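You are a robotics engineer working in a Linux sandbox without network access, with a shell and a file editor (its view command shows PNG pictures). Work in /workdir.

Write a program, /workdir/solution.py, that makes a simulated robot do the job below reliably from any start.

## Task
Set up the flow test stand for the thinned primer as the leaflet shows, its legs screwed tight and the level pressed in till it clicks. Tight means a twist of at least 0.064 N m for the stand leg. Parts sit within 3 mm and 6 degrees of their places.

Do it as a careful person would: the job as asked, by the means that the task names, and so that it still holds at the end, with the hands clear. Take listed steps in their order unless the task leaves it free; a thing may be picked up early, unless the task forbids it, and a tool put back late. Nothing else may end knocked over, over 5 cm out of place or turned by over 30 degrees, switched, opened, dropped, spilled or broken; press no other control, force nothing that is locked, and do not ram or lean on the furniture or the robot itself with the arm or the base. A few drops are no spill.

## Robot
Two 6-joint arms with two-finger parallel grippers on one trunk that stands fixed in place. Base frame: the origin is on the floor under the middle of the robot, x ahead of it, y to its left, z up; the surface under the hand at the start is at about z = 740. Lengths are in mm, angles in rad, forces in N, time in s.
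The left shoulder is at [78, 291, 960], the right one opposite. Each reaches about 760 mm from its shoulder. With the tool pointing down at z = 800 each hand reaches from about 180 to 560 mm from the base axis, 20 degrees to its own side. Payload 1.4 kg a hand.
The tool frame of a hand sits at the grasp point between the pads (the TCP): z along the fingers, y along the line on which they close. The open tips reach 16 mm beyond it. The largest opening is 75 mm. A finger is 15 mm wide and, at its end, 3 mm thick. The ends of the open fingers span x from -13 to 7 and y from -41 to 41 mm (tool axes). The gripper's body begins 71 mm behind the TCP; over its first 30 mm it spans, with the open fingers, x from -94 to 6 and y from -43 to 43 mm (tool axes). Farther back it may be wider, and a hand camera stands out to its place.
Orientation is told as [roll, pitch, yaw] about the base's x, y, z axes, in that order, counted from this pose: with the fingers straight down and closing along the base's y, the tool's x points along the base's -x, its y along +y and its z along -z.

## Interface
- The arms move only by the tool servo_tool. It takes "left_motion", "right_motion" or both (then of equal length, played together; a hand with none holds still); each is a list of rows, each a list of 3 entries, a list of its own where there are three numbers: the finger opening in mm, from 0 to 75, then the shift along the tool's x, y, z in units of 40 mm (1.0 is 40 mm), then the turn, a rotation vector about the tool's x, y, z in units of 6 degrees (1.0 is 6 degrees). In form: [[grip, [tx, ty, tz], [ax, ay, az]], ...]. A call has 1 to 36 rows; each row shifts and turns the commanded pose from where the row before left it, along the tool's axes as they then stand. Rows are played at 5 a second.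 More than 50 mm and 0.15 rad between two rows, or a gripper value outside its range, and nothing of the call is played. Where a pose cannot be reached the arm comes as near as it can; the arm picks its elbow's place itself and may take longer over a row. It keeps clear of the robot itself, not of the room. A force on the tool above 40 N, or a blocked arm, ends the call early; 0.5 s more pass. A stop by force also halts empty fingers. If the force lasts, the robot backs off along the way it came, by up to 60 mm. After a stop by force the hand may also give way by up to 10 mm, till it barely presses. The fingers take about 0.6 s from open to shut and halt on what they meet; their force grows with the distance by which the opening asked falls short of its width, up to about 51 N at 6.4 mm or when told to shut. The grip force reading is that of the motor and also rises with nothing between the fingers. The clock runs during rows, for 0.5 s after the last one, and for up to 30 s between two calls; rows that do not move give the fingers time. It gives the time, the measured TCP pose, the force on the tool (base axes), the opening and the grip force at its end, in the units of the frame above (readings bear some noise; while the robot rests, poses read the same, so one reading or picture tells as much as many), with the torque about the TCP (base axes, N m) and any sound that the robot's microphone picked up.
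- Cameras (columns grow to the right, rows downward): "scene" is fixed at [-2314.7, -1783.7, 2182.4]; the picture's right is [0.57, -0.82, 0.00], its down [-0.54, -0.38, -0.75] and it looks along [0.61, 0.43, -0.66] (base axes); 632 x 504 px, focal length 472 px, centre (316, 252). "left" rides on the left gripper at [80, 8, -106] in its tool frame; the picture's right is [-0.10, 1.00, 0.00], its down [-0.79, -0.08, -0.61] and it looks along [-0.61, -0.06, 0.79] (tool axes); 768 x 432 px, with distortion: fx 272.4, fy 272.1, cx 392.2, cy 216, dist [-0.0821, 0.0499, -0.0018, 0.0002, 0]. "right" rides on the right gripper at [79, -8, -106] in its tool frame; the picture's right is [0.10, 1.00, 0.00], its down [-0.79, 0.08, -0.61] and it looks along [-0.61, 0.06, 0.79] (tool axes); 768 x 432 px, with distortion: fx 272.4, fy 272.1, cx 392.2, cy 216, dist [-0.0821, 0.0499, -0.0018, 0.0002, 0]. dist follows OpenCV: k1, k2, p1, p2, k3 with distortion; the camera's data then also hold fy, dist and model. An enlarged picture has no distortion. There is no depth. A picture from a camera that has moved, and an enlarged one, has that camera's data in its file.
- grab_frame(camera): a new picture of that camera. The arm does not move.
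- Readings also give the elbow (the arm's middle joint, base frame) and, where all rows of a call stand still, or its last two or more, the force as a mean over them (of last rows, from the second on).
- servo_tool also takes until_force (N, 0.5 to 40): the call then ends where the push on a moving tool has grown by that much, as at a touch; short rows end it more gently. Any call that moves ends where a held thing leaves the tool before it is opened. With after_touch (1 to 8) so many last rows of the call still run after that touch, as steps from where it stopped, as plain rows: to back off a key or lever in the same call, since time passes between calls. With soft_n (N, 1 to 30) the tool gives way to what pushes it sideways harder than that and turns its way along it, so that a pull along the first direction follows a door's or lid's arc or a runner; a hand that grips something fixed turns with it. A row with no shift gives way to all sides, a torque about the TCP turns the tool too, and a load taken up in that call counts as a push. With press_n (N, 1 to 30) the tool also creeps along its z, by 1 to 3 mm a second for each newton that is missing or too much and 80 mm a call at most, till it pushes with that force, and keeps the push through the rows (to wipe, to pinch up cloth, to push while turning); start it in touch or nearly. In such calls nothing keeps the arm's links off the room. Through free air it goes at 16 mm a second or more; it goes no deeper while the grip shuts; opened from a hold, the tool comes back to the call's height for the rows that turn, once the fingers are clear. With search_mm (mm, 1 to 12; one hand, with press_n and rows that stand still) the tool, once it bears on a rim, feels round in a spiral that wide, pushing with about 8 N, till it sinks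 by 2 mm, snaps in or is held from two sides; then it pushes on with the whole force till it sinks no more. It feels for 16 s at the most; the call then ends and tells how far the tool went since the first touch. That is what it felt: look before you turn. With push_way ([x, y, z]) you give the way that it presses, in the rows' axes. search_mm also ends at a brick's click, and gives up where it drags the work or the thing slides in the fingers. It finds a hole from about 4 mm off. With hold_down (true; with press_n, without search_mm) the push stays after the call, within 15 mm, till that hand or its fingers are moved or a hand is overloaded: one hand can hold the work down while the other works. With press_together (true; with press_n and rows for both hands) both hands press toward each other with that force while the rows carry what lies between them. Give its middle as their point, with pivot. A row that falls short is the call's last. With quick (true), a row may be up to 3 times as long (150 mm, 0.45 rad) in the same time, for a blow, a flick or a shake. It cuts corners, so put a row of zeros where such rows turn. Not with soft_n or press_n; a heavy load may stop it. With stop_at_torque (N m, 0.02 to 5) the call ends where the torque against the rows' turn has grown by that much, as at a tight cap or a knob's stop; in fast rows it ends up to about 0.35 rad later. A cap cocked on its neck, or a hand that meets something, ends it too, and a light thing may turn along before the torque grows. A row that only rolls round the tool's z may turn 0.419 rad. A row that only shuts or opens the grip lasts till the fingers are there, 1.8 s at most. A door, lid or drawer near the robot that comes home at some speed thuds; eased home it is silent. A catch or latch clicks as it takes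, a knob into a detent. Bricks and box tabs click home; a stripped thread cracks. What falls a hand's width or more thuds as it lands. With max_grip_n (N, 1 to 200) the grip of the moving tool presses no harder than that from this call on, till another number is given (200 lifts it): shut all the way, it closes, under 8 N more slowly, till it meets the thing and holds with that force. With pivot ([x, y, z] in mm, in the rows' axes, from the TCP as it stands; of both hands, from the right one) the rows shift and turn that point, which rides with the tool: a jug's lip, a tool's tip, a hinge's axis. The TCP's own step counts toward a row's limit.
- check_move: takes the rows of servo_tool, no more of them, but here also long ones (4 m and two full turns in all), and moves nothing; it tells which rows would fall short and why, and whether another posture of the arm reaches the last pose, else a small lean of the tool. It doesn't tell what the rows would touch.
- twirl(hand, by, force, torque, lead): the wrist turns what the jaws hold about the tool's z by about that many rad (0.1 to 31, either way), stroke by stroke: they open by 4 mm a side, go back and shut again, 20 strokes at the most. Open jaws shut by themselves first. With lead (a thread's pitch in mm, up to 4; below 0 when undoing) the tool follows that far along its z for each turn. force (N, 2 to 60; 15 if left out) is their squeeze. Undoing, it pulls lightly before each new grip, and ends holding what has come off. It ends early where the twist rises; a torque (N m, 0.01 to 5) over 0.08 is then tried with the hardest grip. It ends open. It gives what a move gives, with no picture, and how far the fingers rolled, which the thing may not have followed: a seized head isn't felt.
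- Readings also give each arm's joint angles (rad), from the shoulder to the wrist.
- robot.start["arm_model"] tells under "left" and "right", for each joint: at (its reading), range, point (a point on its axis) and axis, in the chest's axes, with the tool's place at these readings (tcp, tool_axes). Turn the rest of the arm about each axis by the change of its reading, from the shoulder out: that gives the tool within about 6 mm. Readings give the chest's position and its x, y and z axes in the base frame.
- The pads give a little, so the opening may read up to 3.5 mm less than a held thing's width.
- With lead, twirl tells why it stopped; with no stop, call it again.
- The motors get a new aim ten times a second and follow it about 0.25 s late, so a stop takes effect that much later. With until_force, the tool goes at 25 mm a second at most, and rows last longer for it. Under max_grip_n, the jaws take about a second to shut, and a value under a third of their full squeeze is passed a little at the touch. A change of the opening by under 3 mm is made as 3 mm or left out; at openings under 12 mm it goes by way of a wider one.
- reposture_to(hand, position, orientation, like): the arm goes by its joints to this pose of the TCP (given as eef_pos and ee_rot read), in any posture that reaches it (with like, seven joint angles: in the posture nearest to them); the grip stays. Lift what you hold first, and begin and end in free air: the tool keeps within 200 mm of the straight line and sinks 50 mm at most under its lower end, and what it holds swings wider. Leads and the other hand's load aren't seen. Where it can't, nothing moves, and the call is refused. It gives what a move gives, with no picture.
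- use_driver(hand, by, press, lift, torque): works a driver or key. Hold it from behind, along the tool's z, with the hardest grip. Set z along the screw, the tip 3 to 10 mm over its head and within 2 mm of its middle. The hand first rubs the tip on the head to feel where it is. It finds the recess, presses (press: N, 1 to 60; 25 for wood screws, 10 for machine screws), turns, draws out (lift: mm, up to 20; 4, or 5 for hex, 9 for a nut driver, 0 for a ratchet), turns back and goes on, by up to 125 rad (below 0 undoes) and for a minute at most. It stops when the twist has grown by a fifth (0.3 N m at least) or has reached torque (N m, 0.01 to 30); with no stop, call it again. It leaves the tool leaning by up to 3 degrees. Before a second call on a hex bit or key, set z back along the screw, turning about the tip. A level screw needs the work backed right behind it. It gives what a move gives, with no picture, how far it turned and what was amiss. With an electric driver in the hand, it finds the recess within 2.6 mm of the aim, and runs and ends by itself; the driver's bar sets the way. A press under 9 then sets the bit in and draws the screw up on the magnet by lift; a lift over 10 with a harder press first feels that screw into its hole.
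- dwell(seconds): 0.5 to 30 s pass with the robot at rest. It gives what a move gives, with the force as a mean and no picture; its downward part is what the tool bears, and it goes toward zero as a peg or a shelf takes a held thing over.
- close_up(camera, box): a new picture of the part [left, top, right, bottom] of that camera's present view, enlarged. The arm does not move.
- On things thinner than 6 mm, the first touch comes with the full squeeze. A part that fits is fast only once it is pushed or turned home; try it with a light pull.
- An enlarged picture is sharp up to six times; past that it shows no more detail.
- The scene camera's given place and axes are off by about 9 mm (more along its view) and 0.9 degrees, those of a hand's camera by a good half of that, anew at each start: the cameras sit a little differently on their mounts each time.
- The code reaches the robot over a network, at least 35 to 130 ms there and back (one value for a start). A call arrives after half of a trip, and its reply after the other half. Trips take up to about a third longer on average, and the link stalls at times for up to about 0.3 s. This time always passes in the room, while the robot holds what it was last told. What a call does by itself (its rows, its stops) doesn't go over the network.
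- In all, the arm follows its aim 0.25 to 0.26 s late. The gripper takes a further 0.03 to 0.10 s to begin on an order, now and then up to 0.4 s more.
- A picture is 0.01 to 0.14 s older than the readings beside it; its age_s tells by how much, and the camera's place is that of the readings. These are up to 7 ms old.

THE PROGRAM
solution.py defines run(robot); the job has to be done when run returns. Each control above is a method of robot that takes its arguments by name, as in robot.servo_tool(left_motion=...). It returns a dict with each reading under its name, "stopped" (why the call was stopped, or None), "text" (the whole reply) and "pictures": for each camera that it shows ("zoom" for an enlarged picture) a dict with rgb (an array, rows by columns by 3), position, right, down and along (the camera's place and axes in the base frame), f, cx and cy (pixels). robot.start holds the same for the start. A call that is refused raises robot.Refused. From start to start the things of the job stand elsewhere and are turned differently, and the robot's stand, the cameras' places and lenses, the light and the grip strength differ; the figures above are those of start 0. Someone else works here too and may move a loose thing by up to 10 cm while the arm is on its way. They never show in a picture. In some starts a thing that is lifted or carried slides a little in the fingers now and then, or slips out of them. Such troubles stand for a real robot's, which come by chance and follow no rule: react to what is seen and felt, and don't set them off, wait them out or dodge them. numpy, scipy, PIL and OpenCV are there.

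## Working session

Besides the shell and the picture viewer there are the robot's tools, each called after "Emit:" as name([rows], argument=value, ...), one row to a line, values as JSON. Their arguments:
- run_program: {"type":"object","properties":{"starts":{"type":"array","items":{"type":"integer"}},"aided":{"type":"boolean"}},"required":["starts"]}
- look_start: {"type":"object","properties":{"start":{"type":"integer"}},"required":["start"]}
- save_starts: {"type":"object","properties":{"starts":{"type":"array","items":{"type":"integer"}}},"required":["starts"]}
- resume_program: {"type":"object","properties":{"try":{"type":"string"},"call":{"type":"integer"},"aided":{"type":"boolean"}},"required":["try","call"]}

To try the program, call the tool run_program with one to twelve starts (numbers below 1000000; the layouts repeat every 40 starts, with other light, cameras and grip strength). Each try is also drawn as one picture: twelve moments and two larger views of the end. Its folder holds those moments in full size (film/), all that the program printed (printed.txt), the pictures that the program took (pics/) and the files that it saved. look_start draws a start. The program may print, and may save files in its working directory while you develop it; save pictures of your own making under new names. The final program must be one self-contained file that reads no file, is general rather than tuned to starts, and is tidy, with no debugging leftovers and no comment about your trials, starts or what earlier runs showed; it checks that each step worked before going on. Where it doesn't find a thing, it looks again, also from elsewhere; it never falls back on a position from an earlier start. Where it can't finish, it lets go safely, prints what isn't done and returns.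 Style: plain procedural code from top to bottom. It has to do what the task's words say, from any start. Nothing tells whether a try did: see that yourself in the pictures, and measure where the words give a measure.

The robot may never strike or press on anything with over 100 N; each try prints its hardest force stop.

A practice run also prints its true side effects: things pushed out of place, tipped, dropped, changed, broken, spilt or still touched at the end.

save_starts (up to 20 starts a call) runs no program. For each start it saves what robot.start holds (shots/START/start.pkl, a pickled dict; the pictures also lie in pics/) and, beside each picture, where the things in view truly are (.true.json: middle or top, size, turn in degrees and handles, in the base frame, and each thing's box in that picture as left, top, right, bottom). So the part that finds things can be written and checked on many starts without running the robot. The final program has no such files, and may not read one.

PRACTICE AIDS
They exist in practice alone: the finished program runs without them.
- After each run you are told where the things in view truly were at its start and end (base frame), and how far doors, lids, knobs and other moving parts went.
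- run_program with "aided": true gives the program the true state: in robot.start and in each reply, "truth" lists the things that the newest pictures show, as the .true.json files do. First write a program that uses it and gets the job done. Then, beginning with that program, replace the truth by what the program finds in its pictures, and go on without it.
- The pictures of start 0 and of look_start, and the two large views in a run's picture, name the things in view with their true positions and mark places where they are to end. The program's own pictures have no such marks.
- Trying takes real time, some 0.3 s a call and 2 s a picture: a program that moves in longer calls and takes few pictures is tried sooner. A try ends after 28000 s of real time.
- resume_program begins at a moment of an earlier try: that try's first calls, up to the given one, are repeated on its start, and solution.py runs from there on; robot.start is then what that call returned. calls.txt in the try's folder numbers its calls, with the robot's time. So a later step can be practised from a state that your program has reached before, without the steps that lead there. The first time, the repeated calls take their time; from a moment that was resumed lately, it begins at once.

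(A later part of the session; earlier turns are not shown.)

```bash
cd /workdir; W=150 ./lg 038_start2 | sed -n '/take stopwatch/,$p' | head -24; echo; W=150 ./lg 038_start6 | sed -n '/take stopwatch/,/take beaker/p' | head -24; echo;  W=150 ./lg 038_start0 | sed -n '/take stopwatch/,/take beaker/p' | head -60
```

```text
  take stopwatch right 44 p20 h124 grip at [-20. 0. 24.] final c448 t821
   inspect stopwatch [0.64 0.58] (-165.7 -101.3 0.0 t0 h124) moved [-0.4 0.6 0. -0.1 -0. 0.1] pic 18
  took F [-0.1 -0.3 -1.8] M [-0.01 0.01 -0.01] lean [ 2. -11. -11. 13. 2. 4.] gap 43.2 24N
   put (5.1 -104.8 20.1 t8 h0) p20 h0 c460 t842
   held stopwatch 0.58 moved [-0. -0. -0.9 -0.1 -0.1 -0.2] (2.6 -105.7 52.8 t8 h1) pic 19
   held stopwatch 0.55 moved [ 0.1 0. -0.2 -0. 0.2 -0. ] (5.7 -104.9 30.4 t8 h-0) pic 20
   sink 0.74 in 12 [ 1.8 0.3 0.7 -0.1 -0.4 -0.1] F [0.3 0.2 4.7] M [-0.1 -0.22 -0.03] lean [-2. 37. 30. 34. 12. -2.] gap 43.2 25N
  inspect stopwatch [0.58 0.61] (9.4 -104.6 15.9 t8 h-0) moved [ 4.3 0.5 3.9 0.5 -8.1 -0.4] pic 21
== checkpoint stopwatch c486 t872
  take stopwatch right 60 p-10 h-90 grip at [ 0. -1. 23.] VIA c487 t876
   inspect stopwatch [0.62 0.57] (8.5 -105.4 15.3 t8 h-1) moved [-0.9 -0.9 -0.6 0.5 0. -0. ] pic 22
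  TROUBLE in take the fingers missed the stopwatch c502 t906
free_hands c502 t906
find_all c506 t913
placed: ['leg 1', 'leg 2', 'leg 3']
== checkpoint found c528 t946
  take stopwatch right 60 p-10 h-89 grip at [ 0. -1. 19.] VIA c530 t952
   inspect stopwatch [0.56 0.56] (3.8 -105.5 11.7 t0 h0) moved [-0.6 -0.5 -1.4 -1. 3.5 -0.1] pic 25
  TROUBLE in take the stopwatch lies otherwise than it seemed c534 t962
free_hands c534 t962
find_all c538 t968
placed: ['leg 1', 'leg 2', 'leg 3']
== checkpoint found c560 t1001
  fetch stopwatch c562 t1007

  take stopwatch left 44 p29 h-96 grip at [22. -0. 20.] VIA c290 t579
   inspect stopwatch [0.61 0.52] (-197.4 -88.3 0.1 t0 h84) moved [-0.4 -1.2 0.1 0.1 0. 0.6] pic 14
  took F [0.3 0. 0. ] M [-0.04 -0.01 0.05] lean [ 1. -16. -8. 2. 2. -4.] gap 43.5 20N
   put (-170.0 -110.0 0.0 t0 h60) p30 h-120 c307 t608
   held stopwatch 0.47 moved [ 0.4 0.1 -0.9 -0.1 0.2 0.1] (-168.2 -110.2 26.6 t1 h60) pic 15
   TROUBLE in refit_held the stopwatch is not to be seen between the fingers c314 t614
free_hands c314 t614
 lay_down left c316 t618
   put (-190.0 30.0 0.0 t0 h120) p30 h-60 c316 t618
   held stopwatch 0.44 moved [-0.2 0.1 0.1 -0.1 -0.3 -0.3] (-192.3 32.1 23.4 t1 h120) pic 16
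   held stopwatch 0.45 moved [-0.2 -0.1 0.3 0.1 0.3 0. ] (-189.2 28.8 4.7 t0 h120) pic 17
   sink 0.56 in 3 [ 1.3 -1.9 0.6 0.1 -0. -0.1] F [0. 0.8 4.9] M [ 0.05 0.14 -0.03] lean [ 1. 21. 9. -4. -3. -1.] gap 43.5 21N
find_all c332 t641
placed: ['leg 1', 'leg 2', 'leg 3']
== checkpoint found c354 t672
  take stopwatch left 60 p9 h29 grip at [-0. 2. 20.] final c356 t678
   inspect stopwatch [0.65 0.61] (-187.5 30.1 -0.1 t0 h120) moved [ 0.8 0. -0.1 0.1 -0. 0.1] pic 20
  took F [-0.3 0. -1.1] M [-0.01 0.01 -0.02] lean [ -1. -11. -13. 12. -2. -1.] gap 59.4 22N
   put (5.1 -105.1 14.0 t0 h0) p9 h-90 c367 t697
   held stopwatch 0.52 moved [-0.4 -0.4 0.4 -0. -0.3 -0.1] (-0.6 -101.0 30.3 t1 h0) pic 21
   held stopwatch 0.52 moved [-0. 0. 0. -0.2 -0.1 -0. ] (4.8 -106.1 22.7 t0 h-0) pic 22
   sink 4.61 in 7 [ 2.4 -0.7 4.6 -0.1 -0.2 0.2] F [ 1. -0.9 6.8] M [-0.15 -0.18 0.02] lean [-1. 34. 30. 27. -3. 1.] gap 59.4 22N
   held stopwatch 0.51 moved [-0. 0. -0.1 -0. -0.1 0. ] (7.5 -105.6 21.3 t0 h-0) pic 23
   held stopwatch 0.53 moved [-0. -0. 0. 0.1 -0. 0. ] (3.2 -104.0 23.4 t1 h0) pic 24

  take stopwatch right 60 p10 h67 grip at [-0. 2. 23.] final c315 t619
   inspect stopwatch [0.59 0.58] (-111.0 -46.9 0.0 t0 h158) moved [ 0.2 0.5 0. 0. -0. 0.1] pic 14
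  took F [-0.4 -0.2 -1.4] M [ 0.03 -0.03 0. ] lean [ 1. -19. -7. 4. -1. -3.] gap 59.3 25N
   put (5.1 -105.1 14.0 t0 h0) p9 h-90 c330 t643
   TROUBLE in travel the right arm was stopped: stopped in row 6 (right hand): the held thing left the tool; the commanded pose is now the measured on
free_hands c331 t647
find_all c335 t653
 search stopwatch (-103.7 -50.5 0.3 t1 h109) 2s
placed: ['leg 1', 'leg 2', 'leg 3']
== checkpoint found c355 t680
  take stopwatch right 44 p20 h108 grip at [-20. 0. 24.] final c357 t687
   inspect stopwatch [0.61 0.56] (-103.5 -50.7 0.0 t0 h109) moved [ 0.2 0.1 0. -0. -0. 0.5] pic 17
  TROUBLE in take the right arm was stopped: stopped in row 6 (right hand): the held thing left the tool; the commanded pose is now the measured one c
free_hands c368 t707
find_all c372 t713
placed: ['leg 1', 'leg 2', 'leg 3']
== checkpoint found c394 t743
  take stopwatch right 44 p19 h110 grip at [14. 0. 24.] final c396 t749
   inspect stopwatch [0.57 0.54] (-101.8 -49.8 0.0 t0 h111) moved [ 0.1 0.2 0. -0. -0. 0.4] pic 20
  took F [ 0.3 -0.1 0.1] M [0.03 0. 0.03] lean [ 1. -16. -6. 6. 3. 1.] gap 43.3 24N
   put (5.1 -105.1 16.5 t0 h0) p20 h0 c409 t771
   held stopwatch 0.56 moved [-1.9 0.1 1. 0.3 -0.3 0.5] (7.1 -104.0 49.1 t0 h-0) pic 21
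   held stopwatch 0.58 moved [ 0.9 -0.2 -1.2 0.1 0.5 -0.2] (3.2 -105.4 29.7 t1 h0) pic 22
   sink 4.14 in 6 [0.8 0.6 4.1 0.1 0.5 0.1] F [-0.6 -0.6 7.2] M [ 0.02 -0.06 0.02] lean [ 3. 27. 20. -16. -12. 7.] gap 43.3 25N
   held stopwatch 0.58 moved [-0. 0. 0. -0.1 -0.1 -0.1] (6.5 -104.9 21.0 t0 h0) pic 23
   held stopwatch 0.58 moved [ 0. -0. -0.1 0. 0. 0. ] (4.5 -103.5 27.9 t0 h0) pic 24
   sink 3.55 in 7 [-0.1 -0.3 3.5 -0.2 0.2 -0.2] F [-4.6 -0.9 6.2] M [ 0.1 -0.1 -0.05] lean [ 2. 41. 8. -26. 2. -3.] gap 43.3 24N
   held stopwatch 0.58 moved [-0.8 0.2 1.1 -0.1 -0.3 0.1] (6.1 -105.4 20.3 t0 h-0) pic 25
   held stopwatch 0.56 moved [-0.1 0. 0.1 -0. -0.1 0. ] (5.8 -102.9 29.9 t0 h0) pic 26
   sink 3.00 in 8 [ 2.3 -0.1 3. -0. -0.2 -0.1] F [ 0.4 -1.1 6.9] M [ 0.08 -0.04 0. ] lean [ 5. 36. 27. 5. 8. 3.] gap 43.3 24N
   held stopwatch 0.57 moved [-0. -0. 0. -0. 0.1 -0. ] (8.3 -105.1 20.1 t0 h-0) pic 27
   held stopwatch 0.59 moved [ 0.7 -0.2 -1.1 0.1 0.2 -0.1] (3.2 -104.2 28.2 t0 h0) pic 28
   sink 3.42 in 9 [ 1.5 1.1 3.4 0.4 -0.2 0. ] F [-0.7 -0.9 7.1] M [-0.06 0.07 0. ] lean [-8. 45. 20. -6. -8. -0.] gap 43.3 24N
   held stopwatch 0.58 moved [-0.6 0.2 0.7 -0.1 0.4 0.1] (7.4 -103.1 20.5 t0 h0) pic 29
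  TROUBLE in put the stopwatch does not go into its place c489 t848
free_hands c489 t848
 lay_down right c491 t852
   put (-130.0 -110.0 0.0 t0 h30) p20 h30 c491 t852
   held stopwatch 0.59 moved [-0.1 -0. 0.2 0. -0. 0. ] (-131.1 -110.1 25.6 t0 h29) pic 30
   held stopwatch 0.58 moved [ 0. 0. -0.1 -0.1 -0.1 -0. ] (-131.5 -108.7 4.3 t0 h31) pic 31
   sink 0.24 in 3 [-0. 0. 0.2 0.1 0.1 0.1] F [-0.7 -1.5 4.2] M [0.07 0.07 0.06] lean [ -1. 26. 5. -16. -8. 7.] gap 43.3 24N
find_all c507 t871
placed: ['leg 1', 'leg 2', 'leg 3']
== checkpoint found c529 t900
  take stopwatch right 60 p30 h120 grip at [-0. -5. 20.] final c531 t907
   inspect stopwatch [0.6 0.53] (-130.8 -110.4 -0.1 t0 h30) moved [-1.1 0.9 -0.1 0. -0.1 -0.2] pic 34
  took F [ 0.1 0.5 -1.9] M [ 0.01 0.02 -0.01] lean [ 2. -17. -2. 3. -2. -0.] gap 59.4 23N
   put (5.1 -105.1 14.0 t0 h0) p30 h89 c543 t929
   TROUBLE in travel the right arm was stopped: stopped in row 10 (right hand): the held thing left the tool; the commanded pose is now the measured o
free_hands c544 t932
find_all c548 t939
 search stopwatch (-12.9 -105.5 20.4 t1 h-4) 3s
placed: ['leg 1', 'leg 2', 'leg 3']
== checkpoint found c570 t970
  take stopwatch right 60 p29 h86 grip at [-0. -5. 23.] final c572 t979
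   inspect stopwatch [0.64 0.58] (-13.4 -104.6 19.8 t0 h-3) moved [-0.5 1. -0.2 0.3 -0. 0.1] pic 37
  took F [-0.5 -0.2 -1.6] M [ 0. -0.02 0. ] lean [ -1. -21. -5. 6. 9. -6.] gap 59.4 22N
   put (5.1 -105.1 16.5 t0 h0) p29 h90 c584 t1000
   held stopwatch 0.51 moved [-0.8 0.2 -0.6 -0. -0.9 -0.2] (5.3 -105.5 49.4 t0 h-0) pic 38
   held stopwatch 0.50 moved [-0.2 0. 0.2 -0. -0.4 0.1] (4.7 -107.0 26.7 t0 h-0) pic 39
```

```bash
cd /workdir; ls runs/038_start6/pics | wc -l;  ls runs/038_start6/pics | grep -n png | sed -n '60,75p' | tr '\n' ' '; grep -n close_up runs/038_start6/calls.txt | awk -F'[: ]' '$2<=314' | wc -l; du -sh runs; df -h /workdir | tail -1
```

```text
350
120:361_zoom.png 122:362_zoom.png 124:365_zoom.png 126:366_zoom.png 128:379_zoom.png 130:381_zoom.png 132:383_zoom.png 134:385_zoom.png 136:388_zoom.png 138:390_zoom.png 140:392_zoom.png 142:394_zoom.png 144:396_zoom.png 146:398_zoom.png 148:403_zoom.png 150:404_zoom.png 56
2.4G	runs
/dev/vda        252G  5.0G   77G   7% /
```

```bash
cd /workdir; ls; wc -l src/*.py; cat src/80_job.py
```

```text
arm0.pkl
arm1.pkl
armfit0.py
armfit1.py
ba.pkl
ba0.py
ba1.py
ba2.pkl
ba2.py
base.py
build.py
cal0.py
cr.py
cr2.py
ed.py
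edge.py
fing.py
fing2.py
fview.py
g1.py
g2.py
gal.py
gal2.py
geo.pkl
geo.py
geo2.py
geo3.py
hull.py
kin.py
lf.py
lg
lib.py
lib0.py
mont.py
obs.pkl
off.py
ov.py
pics
pl.py
pn.py
prof.py
prof2.py
rect.py
rect2.py
rf.py
runs
sheet.py
shots
showlog.py
solids.py
solution.py
sp.py
src
start0
stiff.py
stiff2.py
t_a.py
t_b.py
t_common.py
t_creep.py
t_grip.py
t_land.py
t_leg.py
t_leg2.py
t_round.py
t_scr.py
t_survey.py
tmp_a.py
top.py
tr.sh
unw.py
v
why.py
  234 src/10_geometry.py
   73 src/20_drawings.py
  169 src/30_arms.py
  124 src/40_driving.py
  187 src/50_seeing.py
  233 src/55_planning.py
   47 src/58_parts.py
  205 src/60_finding.py
  272 src/70_handling.py
  121 src/72_looking.py
  200 src/80_job.py
 1865 total


# ---------------------------------------------------------------- the job

def watch_drops():
    """The ways to let the stopwatch go in its brackets: flat, or on one edge where a leg crowds the hand."""
    return [shift(*BRACKETS, 14 + up) @ shift(0, -21.5, 0) @ spin(0, lean) @ shift(0, 21.5 + 3.5 * lean, 0)
            for up, lean in ((0, 0), (2.5, 0), (0.7, 0.14), (3, 0.14))]


# The leaflet's steps: the part, its place, the poses in which to let it go, and how far it has to go straight down.
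STEPS = [(f"leg {i + 1}", shift(*stud, 13.5), [shift(*stud, 15)], 9.5)
         for i, stud in enumerate([STUDS[0], STUDS[2], STUDS[1]])] + [
    ("stopwatch", shift(*BRACKETS, 12), watch_drops(), 7),
    ("beaker", shift(0, 0, 12), [shift(0, 0, 14), shift(0, 0, 16)], 6),
    ("ring", shift(0, 0, 122), [shift(0, 0, 122)], 14),
    ("level", shift(*SOCKET, 125.5), [shift(*SOCKET, 127)], 7),
    ("cup", shift(0, 0, 80), [shift(0, 0, 80.5), shift(0, 0, 84)], 51),
    ("sieve", shift(0, 0, 134), [shift(0, 0, 134.5)], 13)]


def fetch(name):
    """Takes a part out of the way, or out of a tight corner, to a free spot."""
    park(*HANDS)
    move = any_grip(name)
    take(name, move)
    lay_down(move["hand"])
    leave(move["hand"])
    inspect(name, move["hand"], spread(2.5, 0.06))


def within_reach(name, poses, changes):
    """Whether a hand gets to the part at one of the poses, once other parts have moved to the given ones."""
    before = {key: THINGS[key]["T"] for key in changes}
    for key in changes:
        THINGS[key]["T"] = changes[key]
    merit = max(chances(name, T)[0].max() for T in poses)
    for key in changes:
        THINGS[key]["T"] = before[key]
    return merit > 1.5


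def hindrance(name, goals):
    """The part that has to be fetched before this one can be brought to its goals: another one, or itself."""
    for other_name, *_ in STEPS:
        if other_name != name and not THINGS[other_name].get("placed"):
            away = {other_name: shift(0, 0, -500)}
            if any(within_reach(name, poses, away) and not within_reach(name, poses, {})
                   for poses in ([THINGS[name]["T"]], goals)):
                return other_name
    return name


def cut_off():
    """The parts that no hand would reach once the steps before theirs are done."""
    return [name for i, (name, *_) in enumerate(STEPS)
            if i > 2 and not within_reach(name, [THINGS[name]["T"]], {step[0]: step[1] for step in STEPS[:i]})]


def bring(name, place, goals, lead):
    """Makes one move that brings a part nearer to its place."""
    park(*HANDS)
    move = next_move(name, goals)
    if move is None:
        return fetch(hindrance(name, goals))
    hand, part = move["hand"], THINGS[name]
    take(name, move)
    put(hand, move["goal"], lead if move["final"] else 0)
    leave(hand)
    if move["final"]:
        part["T"] = place
    inspect(name, hand, spread(2.5, 0.06), not move["final"])
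    if near(part, part["T"], place):
        part.update(T=place, placed=True)


def fingertip_pose(hand, points, force):
    """The best pose for bearing down on one of the points with the shut fingers, and its merit."""
    poses = np.array([hand_pose(*point, pitch, heading) @ inv(FINGERTIP) for point in points
                      for pitch in np.radians(np.arange(0, 61, 5)) for heading in np.radians(np.arange(-120, 121, 10))])
    merit = rate(hand, shift(0, 0, 5) @ poses, 0, obstacles(hand))
    frames = true_links(hand, true_joints(hand, poses)[0])
    for link in (3, 4):
        lever = np.cross((poses @ FINGERTIP - frames[link])[:, :3, 3], frames[link][:, :3, JOINT_AXES[link]])
        merit -= force * np.abs(lever[:, 2]) / 1000
    merit += STATE["whim"] * DICE.normal(size=len(merit)) / 3
    return merit.max(), hand, poses[merit.argmax()]


def bear_down(hand, force):
    """Aims the motors so that the fingertips push straight down with that force."""
    arm = ARMS[hand]
    frames = links(hand, arm["q"])
    lean = -force * jacobian(frames[:6] + [frames[6] @ FINGERTIP])[2] / STIFFNESS
    play(hand, np.linspace(arm["aim"], arm["q"] + lean + np.clip(lean, -FRICTION, FRICTION), 5)[1:])


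def touch_down(hand, pose):
    """Lowers the shut fingers till they rest on something."""
    for height, within in ((14, 2.0), (5, 1.0)):
        glide(hand, shift(0, 0, height) @ pose, within, FINGERTIP)
    for _ in range(10):
        height = (tool(hand) @ FINGERTIP - pose @ FINGERTIP)[2, 3]
        if bearing(hand) > 2.5 or height < -2:
            break
        nudge(hand, shift(0, 0, height - 2.5) @ pose, FINGERTIP, False)


def press_level():
    park(*HANDS)
    _, hand, pose = max((fingertip_pose(hand, [(*SOCKET, 147)], 30) for hand in HANDS), key=lambda choice: choice[0])
    set_grip(hand, 0)
    travel(hand, shift(0, 0, 35) @ pose)
    inspect("level", hand, spread(1.5, 0.03), False)
    touch_down(hand, pose)
    STATE["heard"] = ""
    top = (tool(hand) @ FINGERTIP)[2, 3]
    for force in range(5, 38, 4):
        bear_down(hand, force)
        if "click" in STATE["heard"] or (tool(hand) @ FINGERTIP)[2, 3] < top - 9:
            break
    bear_down(hand, 0)
    rise(hand, 55)
    inspect("level", hand, spread(1.5, 0.03), False)
    inspect("ring", hand, spread(1.5, 0.03), False)
    if "click" not in STATE["heard"]:
        raise Trouble("the level does not click")


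def fasten(name):
    """Screws a leg tight, or presses the level in."""
    part = THINGS[name]
    if name == "level":
        press_level()
    else:
        screw_tight(name)
        part.update(T=shift(*part["T"][:2, 3], PLATE_TOP), fixed=True)
    part["fast"] = True


def undone():
    """The steps that are still to do."""
    def done(name):
        part = THINGS.get(name, {})
        return part.get("placed") and (part.get("fast") or not name.startswith(("leg", "level")))

    return [step for step in STEPS if not done(step[0])]


def review():
    """Looks the finished stand over."""
    pics = peer(np.array([0.0, -30, 70]), 125, 3)
    for name, place, *_ in STEPS[3:]:
        T, quality = fit_part(THINGS[name], pics, spread(2, 0.03), scenery(name))
        if quality > 0 and not (quality > 0.2 and near(THINGS[name], T, place)):
            raise Trouble(f"the {name} has left its place")


def advance():
    """Does the next piece of work."""
    step = undone()[0]
    if THINGS[step[0]].get("placed"):
        fasten(step[0])
    elif len(undone()) == len(STEPS) and cut_off():
        fetch(cut_off()[0])
    else:
        bring(*step)
    if step[0] not in [left[0] for left in undone()]:
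        STATE["whim"] = 0.0


def work():
    """Takes the steps in their order; after any trouble it frees the hands and finds the parts anew."""
    setbacks, unsure = 0, "level" not in THINGS
    for _ in range(60):
        try:
            if unsure:
                find_all()
                unsure = False
            if not undone():
                return review()
            advance()
        except Trouble as trouble:
            setbacks, unsure = setbacks + 1, True
            STATE["whim"] = min(STATE["whim"] + 0.3, 1.5)
            free_hands()
            if setbacks > 4:
                raise
    raise Trouble("the parts do not stay in their places")


def run(robot):
    wake(robot)
    try:
        find_bearings()
        work()
        park(*HANDS)
    except (Trouble, robot.Refused) as trouble:
        free_hands()
        print(f"Stopped, because {trouble}. Not done: {', '.join(step[0] for step in undone()) or 'nothing'}.")
```

```bash
cd /workdir; cat src/70_handling.py
```

```text
# ---------------------------------------------------------------- looking closely

def box_around(hand, points, margin):
    """The part of a hand camera's view that shows these points."""
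    own = carry(inv(tool(hand) @ ARMS[hand]["lens"]), points)
    slopes = own[:, :2] / np.maximum(own[:, 2:], 10)
    r2 = np.minimum(np.sum(slopes ** 2, 1, keepdims=True), 2)
    pixels = slopes * (1 - 0.082 * r2 + 0.05 * r2 ** 2) * 272 + (392, 216)
    low, high = (np.clip(corner, 0, FULL_VIEW[2:]) for corner in (pixels.min(0) - margin, pixels.max(0) + margin))
    half = np.array([16, 9]) * np.clip(((high - low) / (32, 18)).max(), 5, 24)
    middle = np.clip((low + high) / 2, half, FULL_VIEW[2:] - half)
    return np.r_[middle - half, middle + half]


def shape(name):
    return carry(THINGS[name]["T"], THINGS[name]["skin"])


def carry_along():
    """Moves the held parts with the hands that hold them."""
    for hand, arm in ARMS.items():
        if arm["holds"]:
            THINGS[arm["holds"][0]]["T"] = tool(hand) @ arm["holds"][1]


def look(hand, points, margin=25, wide=True):
    """Located pictures of these points and of what lies around them."""
    carry_along()
    pics = [snap(hand, box_around(hand, points, margin))] + ([snap(hand)] if wide else [])
    locate(pics)
    carry_along()
    return pics


def refit(name, pics, prior, about=None):
    """Fits a part to the pictures and tells how well it fits."""
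    THINGS[name]["T"], quality = fit_part(THINGS[name], pics, prior, scenery(name), about)
    return quality


def refit_held(hand, pics):
    """Finds how a part lies between the fingers, where it may have slid down."""
    name, _ = ARMS[hand]["holds"]
    part, T = THINGS[name], tool(hand)
    axes = np.kron(np.eye(2), T[:3, :3])
    prior = axes @ spread([2.5, 1, 2.5], [0.015, 0.07, 0.015]) @ axes.T
    best, quality = part["T"], 0.0
    for slide in (0, 6, 12, 18):
        fitted = fit_part(dict(part, T=shift(0, 0, -slide) @ part["T"]), pics, prior, scenery(name), T[:3, 3], 16)
        if fitted[1] > quality + 0.03:
            best, quality = fitted
    part["T"] = best
    ARMS[hand]["holds"] = name, inv(T) @ best
    if quality < 0.2:
        raise Trouble(f"the {name} is not to be seen between the fingers")
    return quality


def inspect(name, hand, prior, settle=True):
    """Looks closely at a part that rests near the hand."""
    pics = look(hand, shape(name))
    if refit(name, pics, prior) < 0.27:
        raise Trouble(f"the {name} is not where it should be")
    if settle:
        THINGS[name]["T"] = settled(THINGS[name], THINGS[name]["T"])
        refit(name, pics, spread([1.5, 1.5, 0.1], [0.002, 0.002, 0.02]))
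    return pics


# ---------------------------------------------------------------- taking and setting down

def bearing(hand):
    """The upward force on the tool."""
    return STATE["reply"][hand + "_contact_force"][2]


def relax(hand):
    """Takes the push out of the motors."""
    play(hand, [ARMS[hand]["q"]])


def let_go(hand, gap):
    relax(hand)
    carry_along()
    ARMS[hand]["holds"] = None
    set_grip(hand, gap)


def rise(hand, height):
    """Draws the hand back upward, slowly at first, as far as the arm allows."""
    start = tool(hand)
    poses = [shift(0, 0, up) @ start if ARMS[hand]["holds"] else backed(start, up) for up in np.arange(12, height, 6)]
    poses = np.array(poses)[np.cumprod(true_joints(hand, np.array(poses))[1] > -0.01) > 0]
    for part, speed in ((poses[:1], 4.0), (poses[1:], 14.0)):
        if len(part):
            follow(hand, line(hand, part[-1]), speed)


def come_down(hand, pose):
    """Lowers the open hand to a pose from above."""
    for height, within in ((28, 2.5), (12, 1.5), (0, 1.0)):
        glide(hand, backed(pose, height), within, rounds=5)
        if bearing(hand) > 6:
            raise Trouble(f"the {hand} hand meets something on its way down")


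def take(name, move):
    hand, part = move["hand"], THINGS[name]
    set_grip(hand, move["width"] + 16)
    travel(hand, backed(part["T"] @ move["grip"], 55))
    inspect(name, hand, spread([4, 4, 1], [0.02, 0.02, 0.1]))
    pose = part["T"] @ move["grip"]
    gaps = np.minimum(move["width"] + np.array([16, 12, 8, 5]), 75)
    merits = np.array([rate(hand, pose, gap, obstacles(hand), slack=3.0) for gap in gaps]) + 0.02 * gaps
    if merits.max() < -20:
        raise Trouble(f"the {name} lies otherwise than it seemed")
    if merits.argmax():
        set_grip(hand, gaps[merits.argmax()])
    come_down(hand, pose)
    set_grip(hand, 0, part["force"])
    if abs(ARMS[hand]["gap"] + 1 - move["width"]) > 3.5:
        raise Trouble(f"the fingers missed the {name}")
    grasp = inv(tool(hand)) @ part["T"]
    grasp[1, 3] = inv(move["grip"])[1, 3]
    ARMS[hand]["holds"] = name, grasp
    rise(hand, 55)


def facing(hand, goal):
    """The goal, turned so that the hand gets there best with the part as it lies in the fingers."""
    name, grasp = ARMS[hand]["holds"]
    goals = goal @ turns_of(THINGS[name])
    merit = rate(hand, goals @ inv(grasp), ARMS[hand]["gap"] + 8, obstacles(hand, name), slack=2.5)
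    if merit.max() < -50:
        raise Trouble(f"the {name} lies badly in the fingers")
    return goals[merit.argmax()]


def check_hold(hand, goal):
    """Looks how the held part truly hangs, and tells how far above its goal."""
    name, _ = ARMS[hand]["holds"]
    carry_along()
    refit_held(hand, look(hand, np.vstack([shape(name), carry(goal, THINGS[name]["skin"])]), 12))
    return THINGS[name]["T"][2, 3] - goal[2, 3]


def hover(hand, goal, height, within):
    """Brings the held part over its goal."""
    grasp = ARMS[hand]["holds"][1]
    glide(hand, shift(0, 0, height) @ goal @ inv(grasp), within, grasp)


def sink(hand, goal):
    """Lowers the held part till it bears on something, and tells how far above its goal that is."""
    grasp = ARMS[hand]["holds"][1]
    heights = [(tool(hand) @ grasp)[2, 3] - goal[2, 3]]
    while heights[-1] > 0 and len(heights) < 60:
        nudge(hand, shift(0, 0, max(heights[-1] - 3, -1.5)) @ goal @ inv(grasp), grasp, False)
        heights.append((tool(hand) @ grasp)[2, 3] - goal[2, 3])
        patience = 2 if heights[-1] < 1.2 else 6
        if bearing(hand) > 6 or len(heights) > patience and heights[-1] > heights[-1 - patience] - 1:
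            break
    return heights[-1]


def put(hand, goal, lead):
    """Sets the held part down at its goal; lead is the height from which it has to go straight down."""
    name, grasp = ARMS[hand]["holds"]
    goal = facing(hand, goal)
    travel(hand, shift(0, 0, lead + 25) @ goal @ inv(grasp))
    check_hold(hand, goal)
    for _ in range(4):
        hover(hand, goal, lead + 5, 2.0)
        check_hold(hand, goal)
        hover(hand, goal, lead + 2, 0.8)
        if sink(hand, goal) < 2:
            return
        relax(hand)
        if check_hold(hand, goal) < 2:
            return
    raise Trouble(f"the {name} does not go into its place")


def leave(hand):
    let_go(hand, ARMS[hand]["gap"] + 9)
    rise(hand, 55)


def lay_down(hand):
    """Sets the held part on a free spot, in a way that it rests if the hand allows, or else as it hangs."""
    name, grasp = ARMS[hand]["holds"]
    part, headings = THINGS[name], np.radians(np.arange(0, 360, 30))
    leans = [(lean, 0) for lean in np.radians(part["stops"])] + [(tilt(tool(hand) @ grasp), up) for up in (0, 8, 20)]
    for lean, up in leans:
        goals = np.concatenate([resting(part, x, y, headings, lean, up) for x, y in free_spots(name)])
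        merit = rate(hand, goals[:, None] @ turns_of(part) @ inv(grasp), ARMS[hand]["gap"] + 8,
                     obstacles(hand, name), slack=1.0).max(1)
        if merit.max() > 0:
            return put(hand, goals[merit.argmax()], 0)


def free_hands():
    """Lays down what the hands hold, and draws them back."""
    for hand, arm in ARMS.items():
        try:
            if arm["holds"] and arm["gap"] > 0.8:
                rise(hand, 30)
                lay_down(hand)
        except Trouble:
            pass
        try:
            if arm["holds"] or tool(hand)[2, 3] < 210:
                leave(hand)
        except Trouble:
            pass


# ---------------------------------------------------------------- screwing a leg tight

def twist(hand, centre):
    """The torque on the tool about the upright through a point."""
    reply = STATE["reply"]
    lever = STATE["base"][:3, :3].T @ (tool(hand)[:3, 3] - centre) / 1000
    return reply[hand + "_moment"][2] + np.cross(lever, reply[hand + "_contact_force"])[2]


def longest_stroke(name, hand):
    """The longest clockwise stroke about a leg: its merit, the hand, the tool poses, and at which to come and go."""
    G, hold = THINGS[name]["grips"][18]
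    G = G[(hold > 1.8) & (G[:, 2, 2] < -0.6)]
    poses = shift(*THINGS[name]["T"][:3, 3]) @ spin(2, np.radians(np.arange(180, -180, -10)))[:, None] @ G
    things = scenery() + [dict(solids=CHEST, T=STATE["base"])]
    free, entry = rate(hand, poses, 32, things, (0,)) > 2.5, rate(hand, poses, 32, things)
    strokes = [(last - first + 0.1 * entry[first:last, g].max(), first, last, g)
               for g in range(len(G))
               for first, last in np.flatnonzero(np.diff(np.r_[0, free[:, g], 0])).reshape(-1, 2)]
    length, first, last, g = max(strokes, default=(0, 0, 1, 0))
    return length + 3 * STATE["whim"] * DICE.normal(), hand, poses[first:last, g], entry[first:last, g].argmax()


def screw_tight(name):
    """Turns a leg down its stud, stroke by stroke, till the fingers slip on it twice."""
    _, hand, stroke, entry = max((longest_stroke(name, hand) for hand in HANDS), key=lambda choice: choice[0])
    if len(stroke) < 4:
        raise Trouble(f"there is no room to turn the {name}")
    park(other(hand))
    set_grip(hand, 32)
    travel(hand, backed(stroke[entry], 45))
    look(hand, shape(name))
    come_down(hand, stroke[entry])
    felt, back = [0, 0], stroke[entry::-1]
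    while min(felt[-2:]) < 0.13:
        if (len(felt) - 4) * (len(stroke) - 1) > 150:
            raise Trouble(f"the {name} does not get tight")
        follow(hand, line(hand, *back), 38.0)
        glide(hand, stroke[0], 3.0)
        set_grip(hand, 0, 34)
        if abs(ARMS[hand]["gap"] - 17) > 2:
            raise Trouble(f"the fingers missed the {name}")
        turn = stroke[:5] if felt[-1] > 0.13 else stroke
        follow(hand, line(hand, *(shift(0, 0, tool(hand)[2, 3] - stroke[0][2, 3] - 1) @ turn)), 38.0, False)
        felt.append(twist(hand, THINGS[name]["T"][:3, 3]))
        let_go(hand, 32)
        back = turn[::-1]
    follow(hand, line(hand, *stroke[np.linspace(len(back) - 1, entry, 20).round().astype(int)]), 38.0)
    rise(hand, 55)
    probe = dict(THINGS[name], T=shift(0, 0, -1.5) @ THINGS[name]["T"])
    T, quality = fit_part(probe, look(hand, shape(name)), spread([1, 1, 2], 0.01), scenery(name))
    if quality < 0.27 or T[2, 3] > PLATE_TOP + 1.8:
        raise Trouble(f"the {name} is not down on the plate")
```

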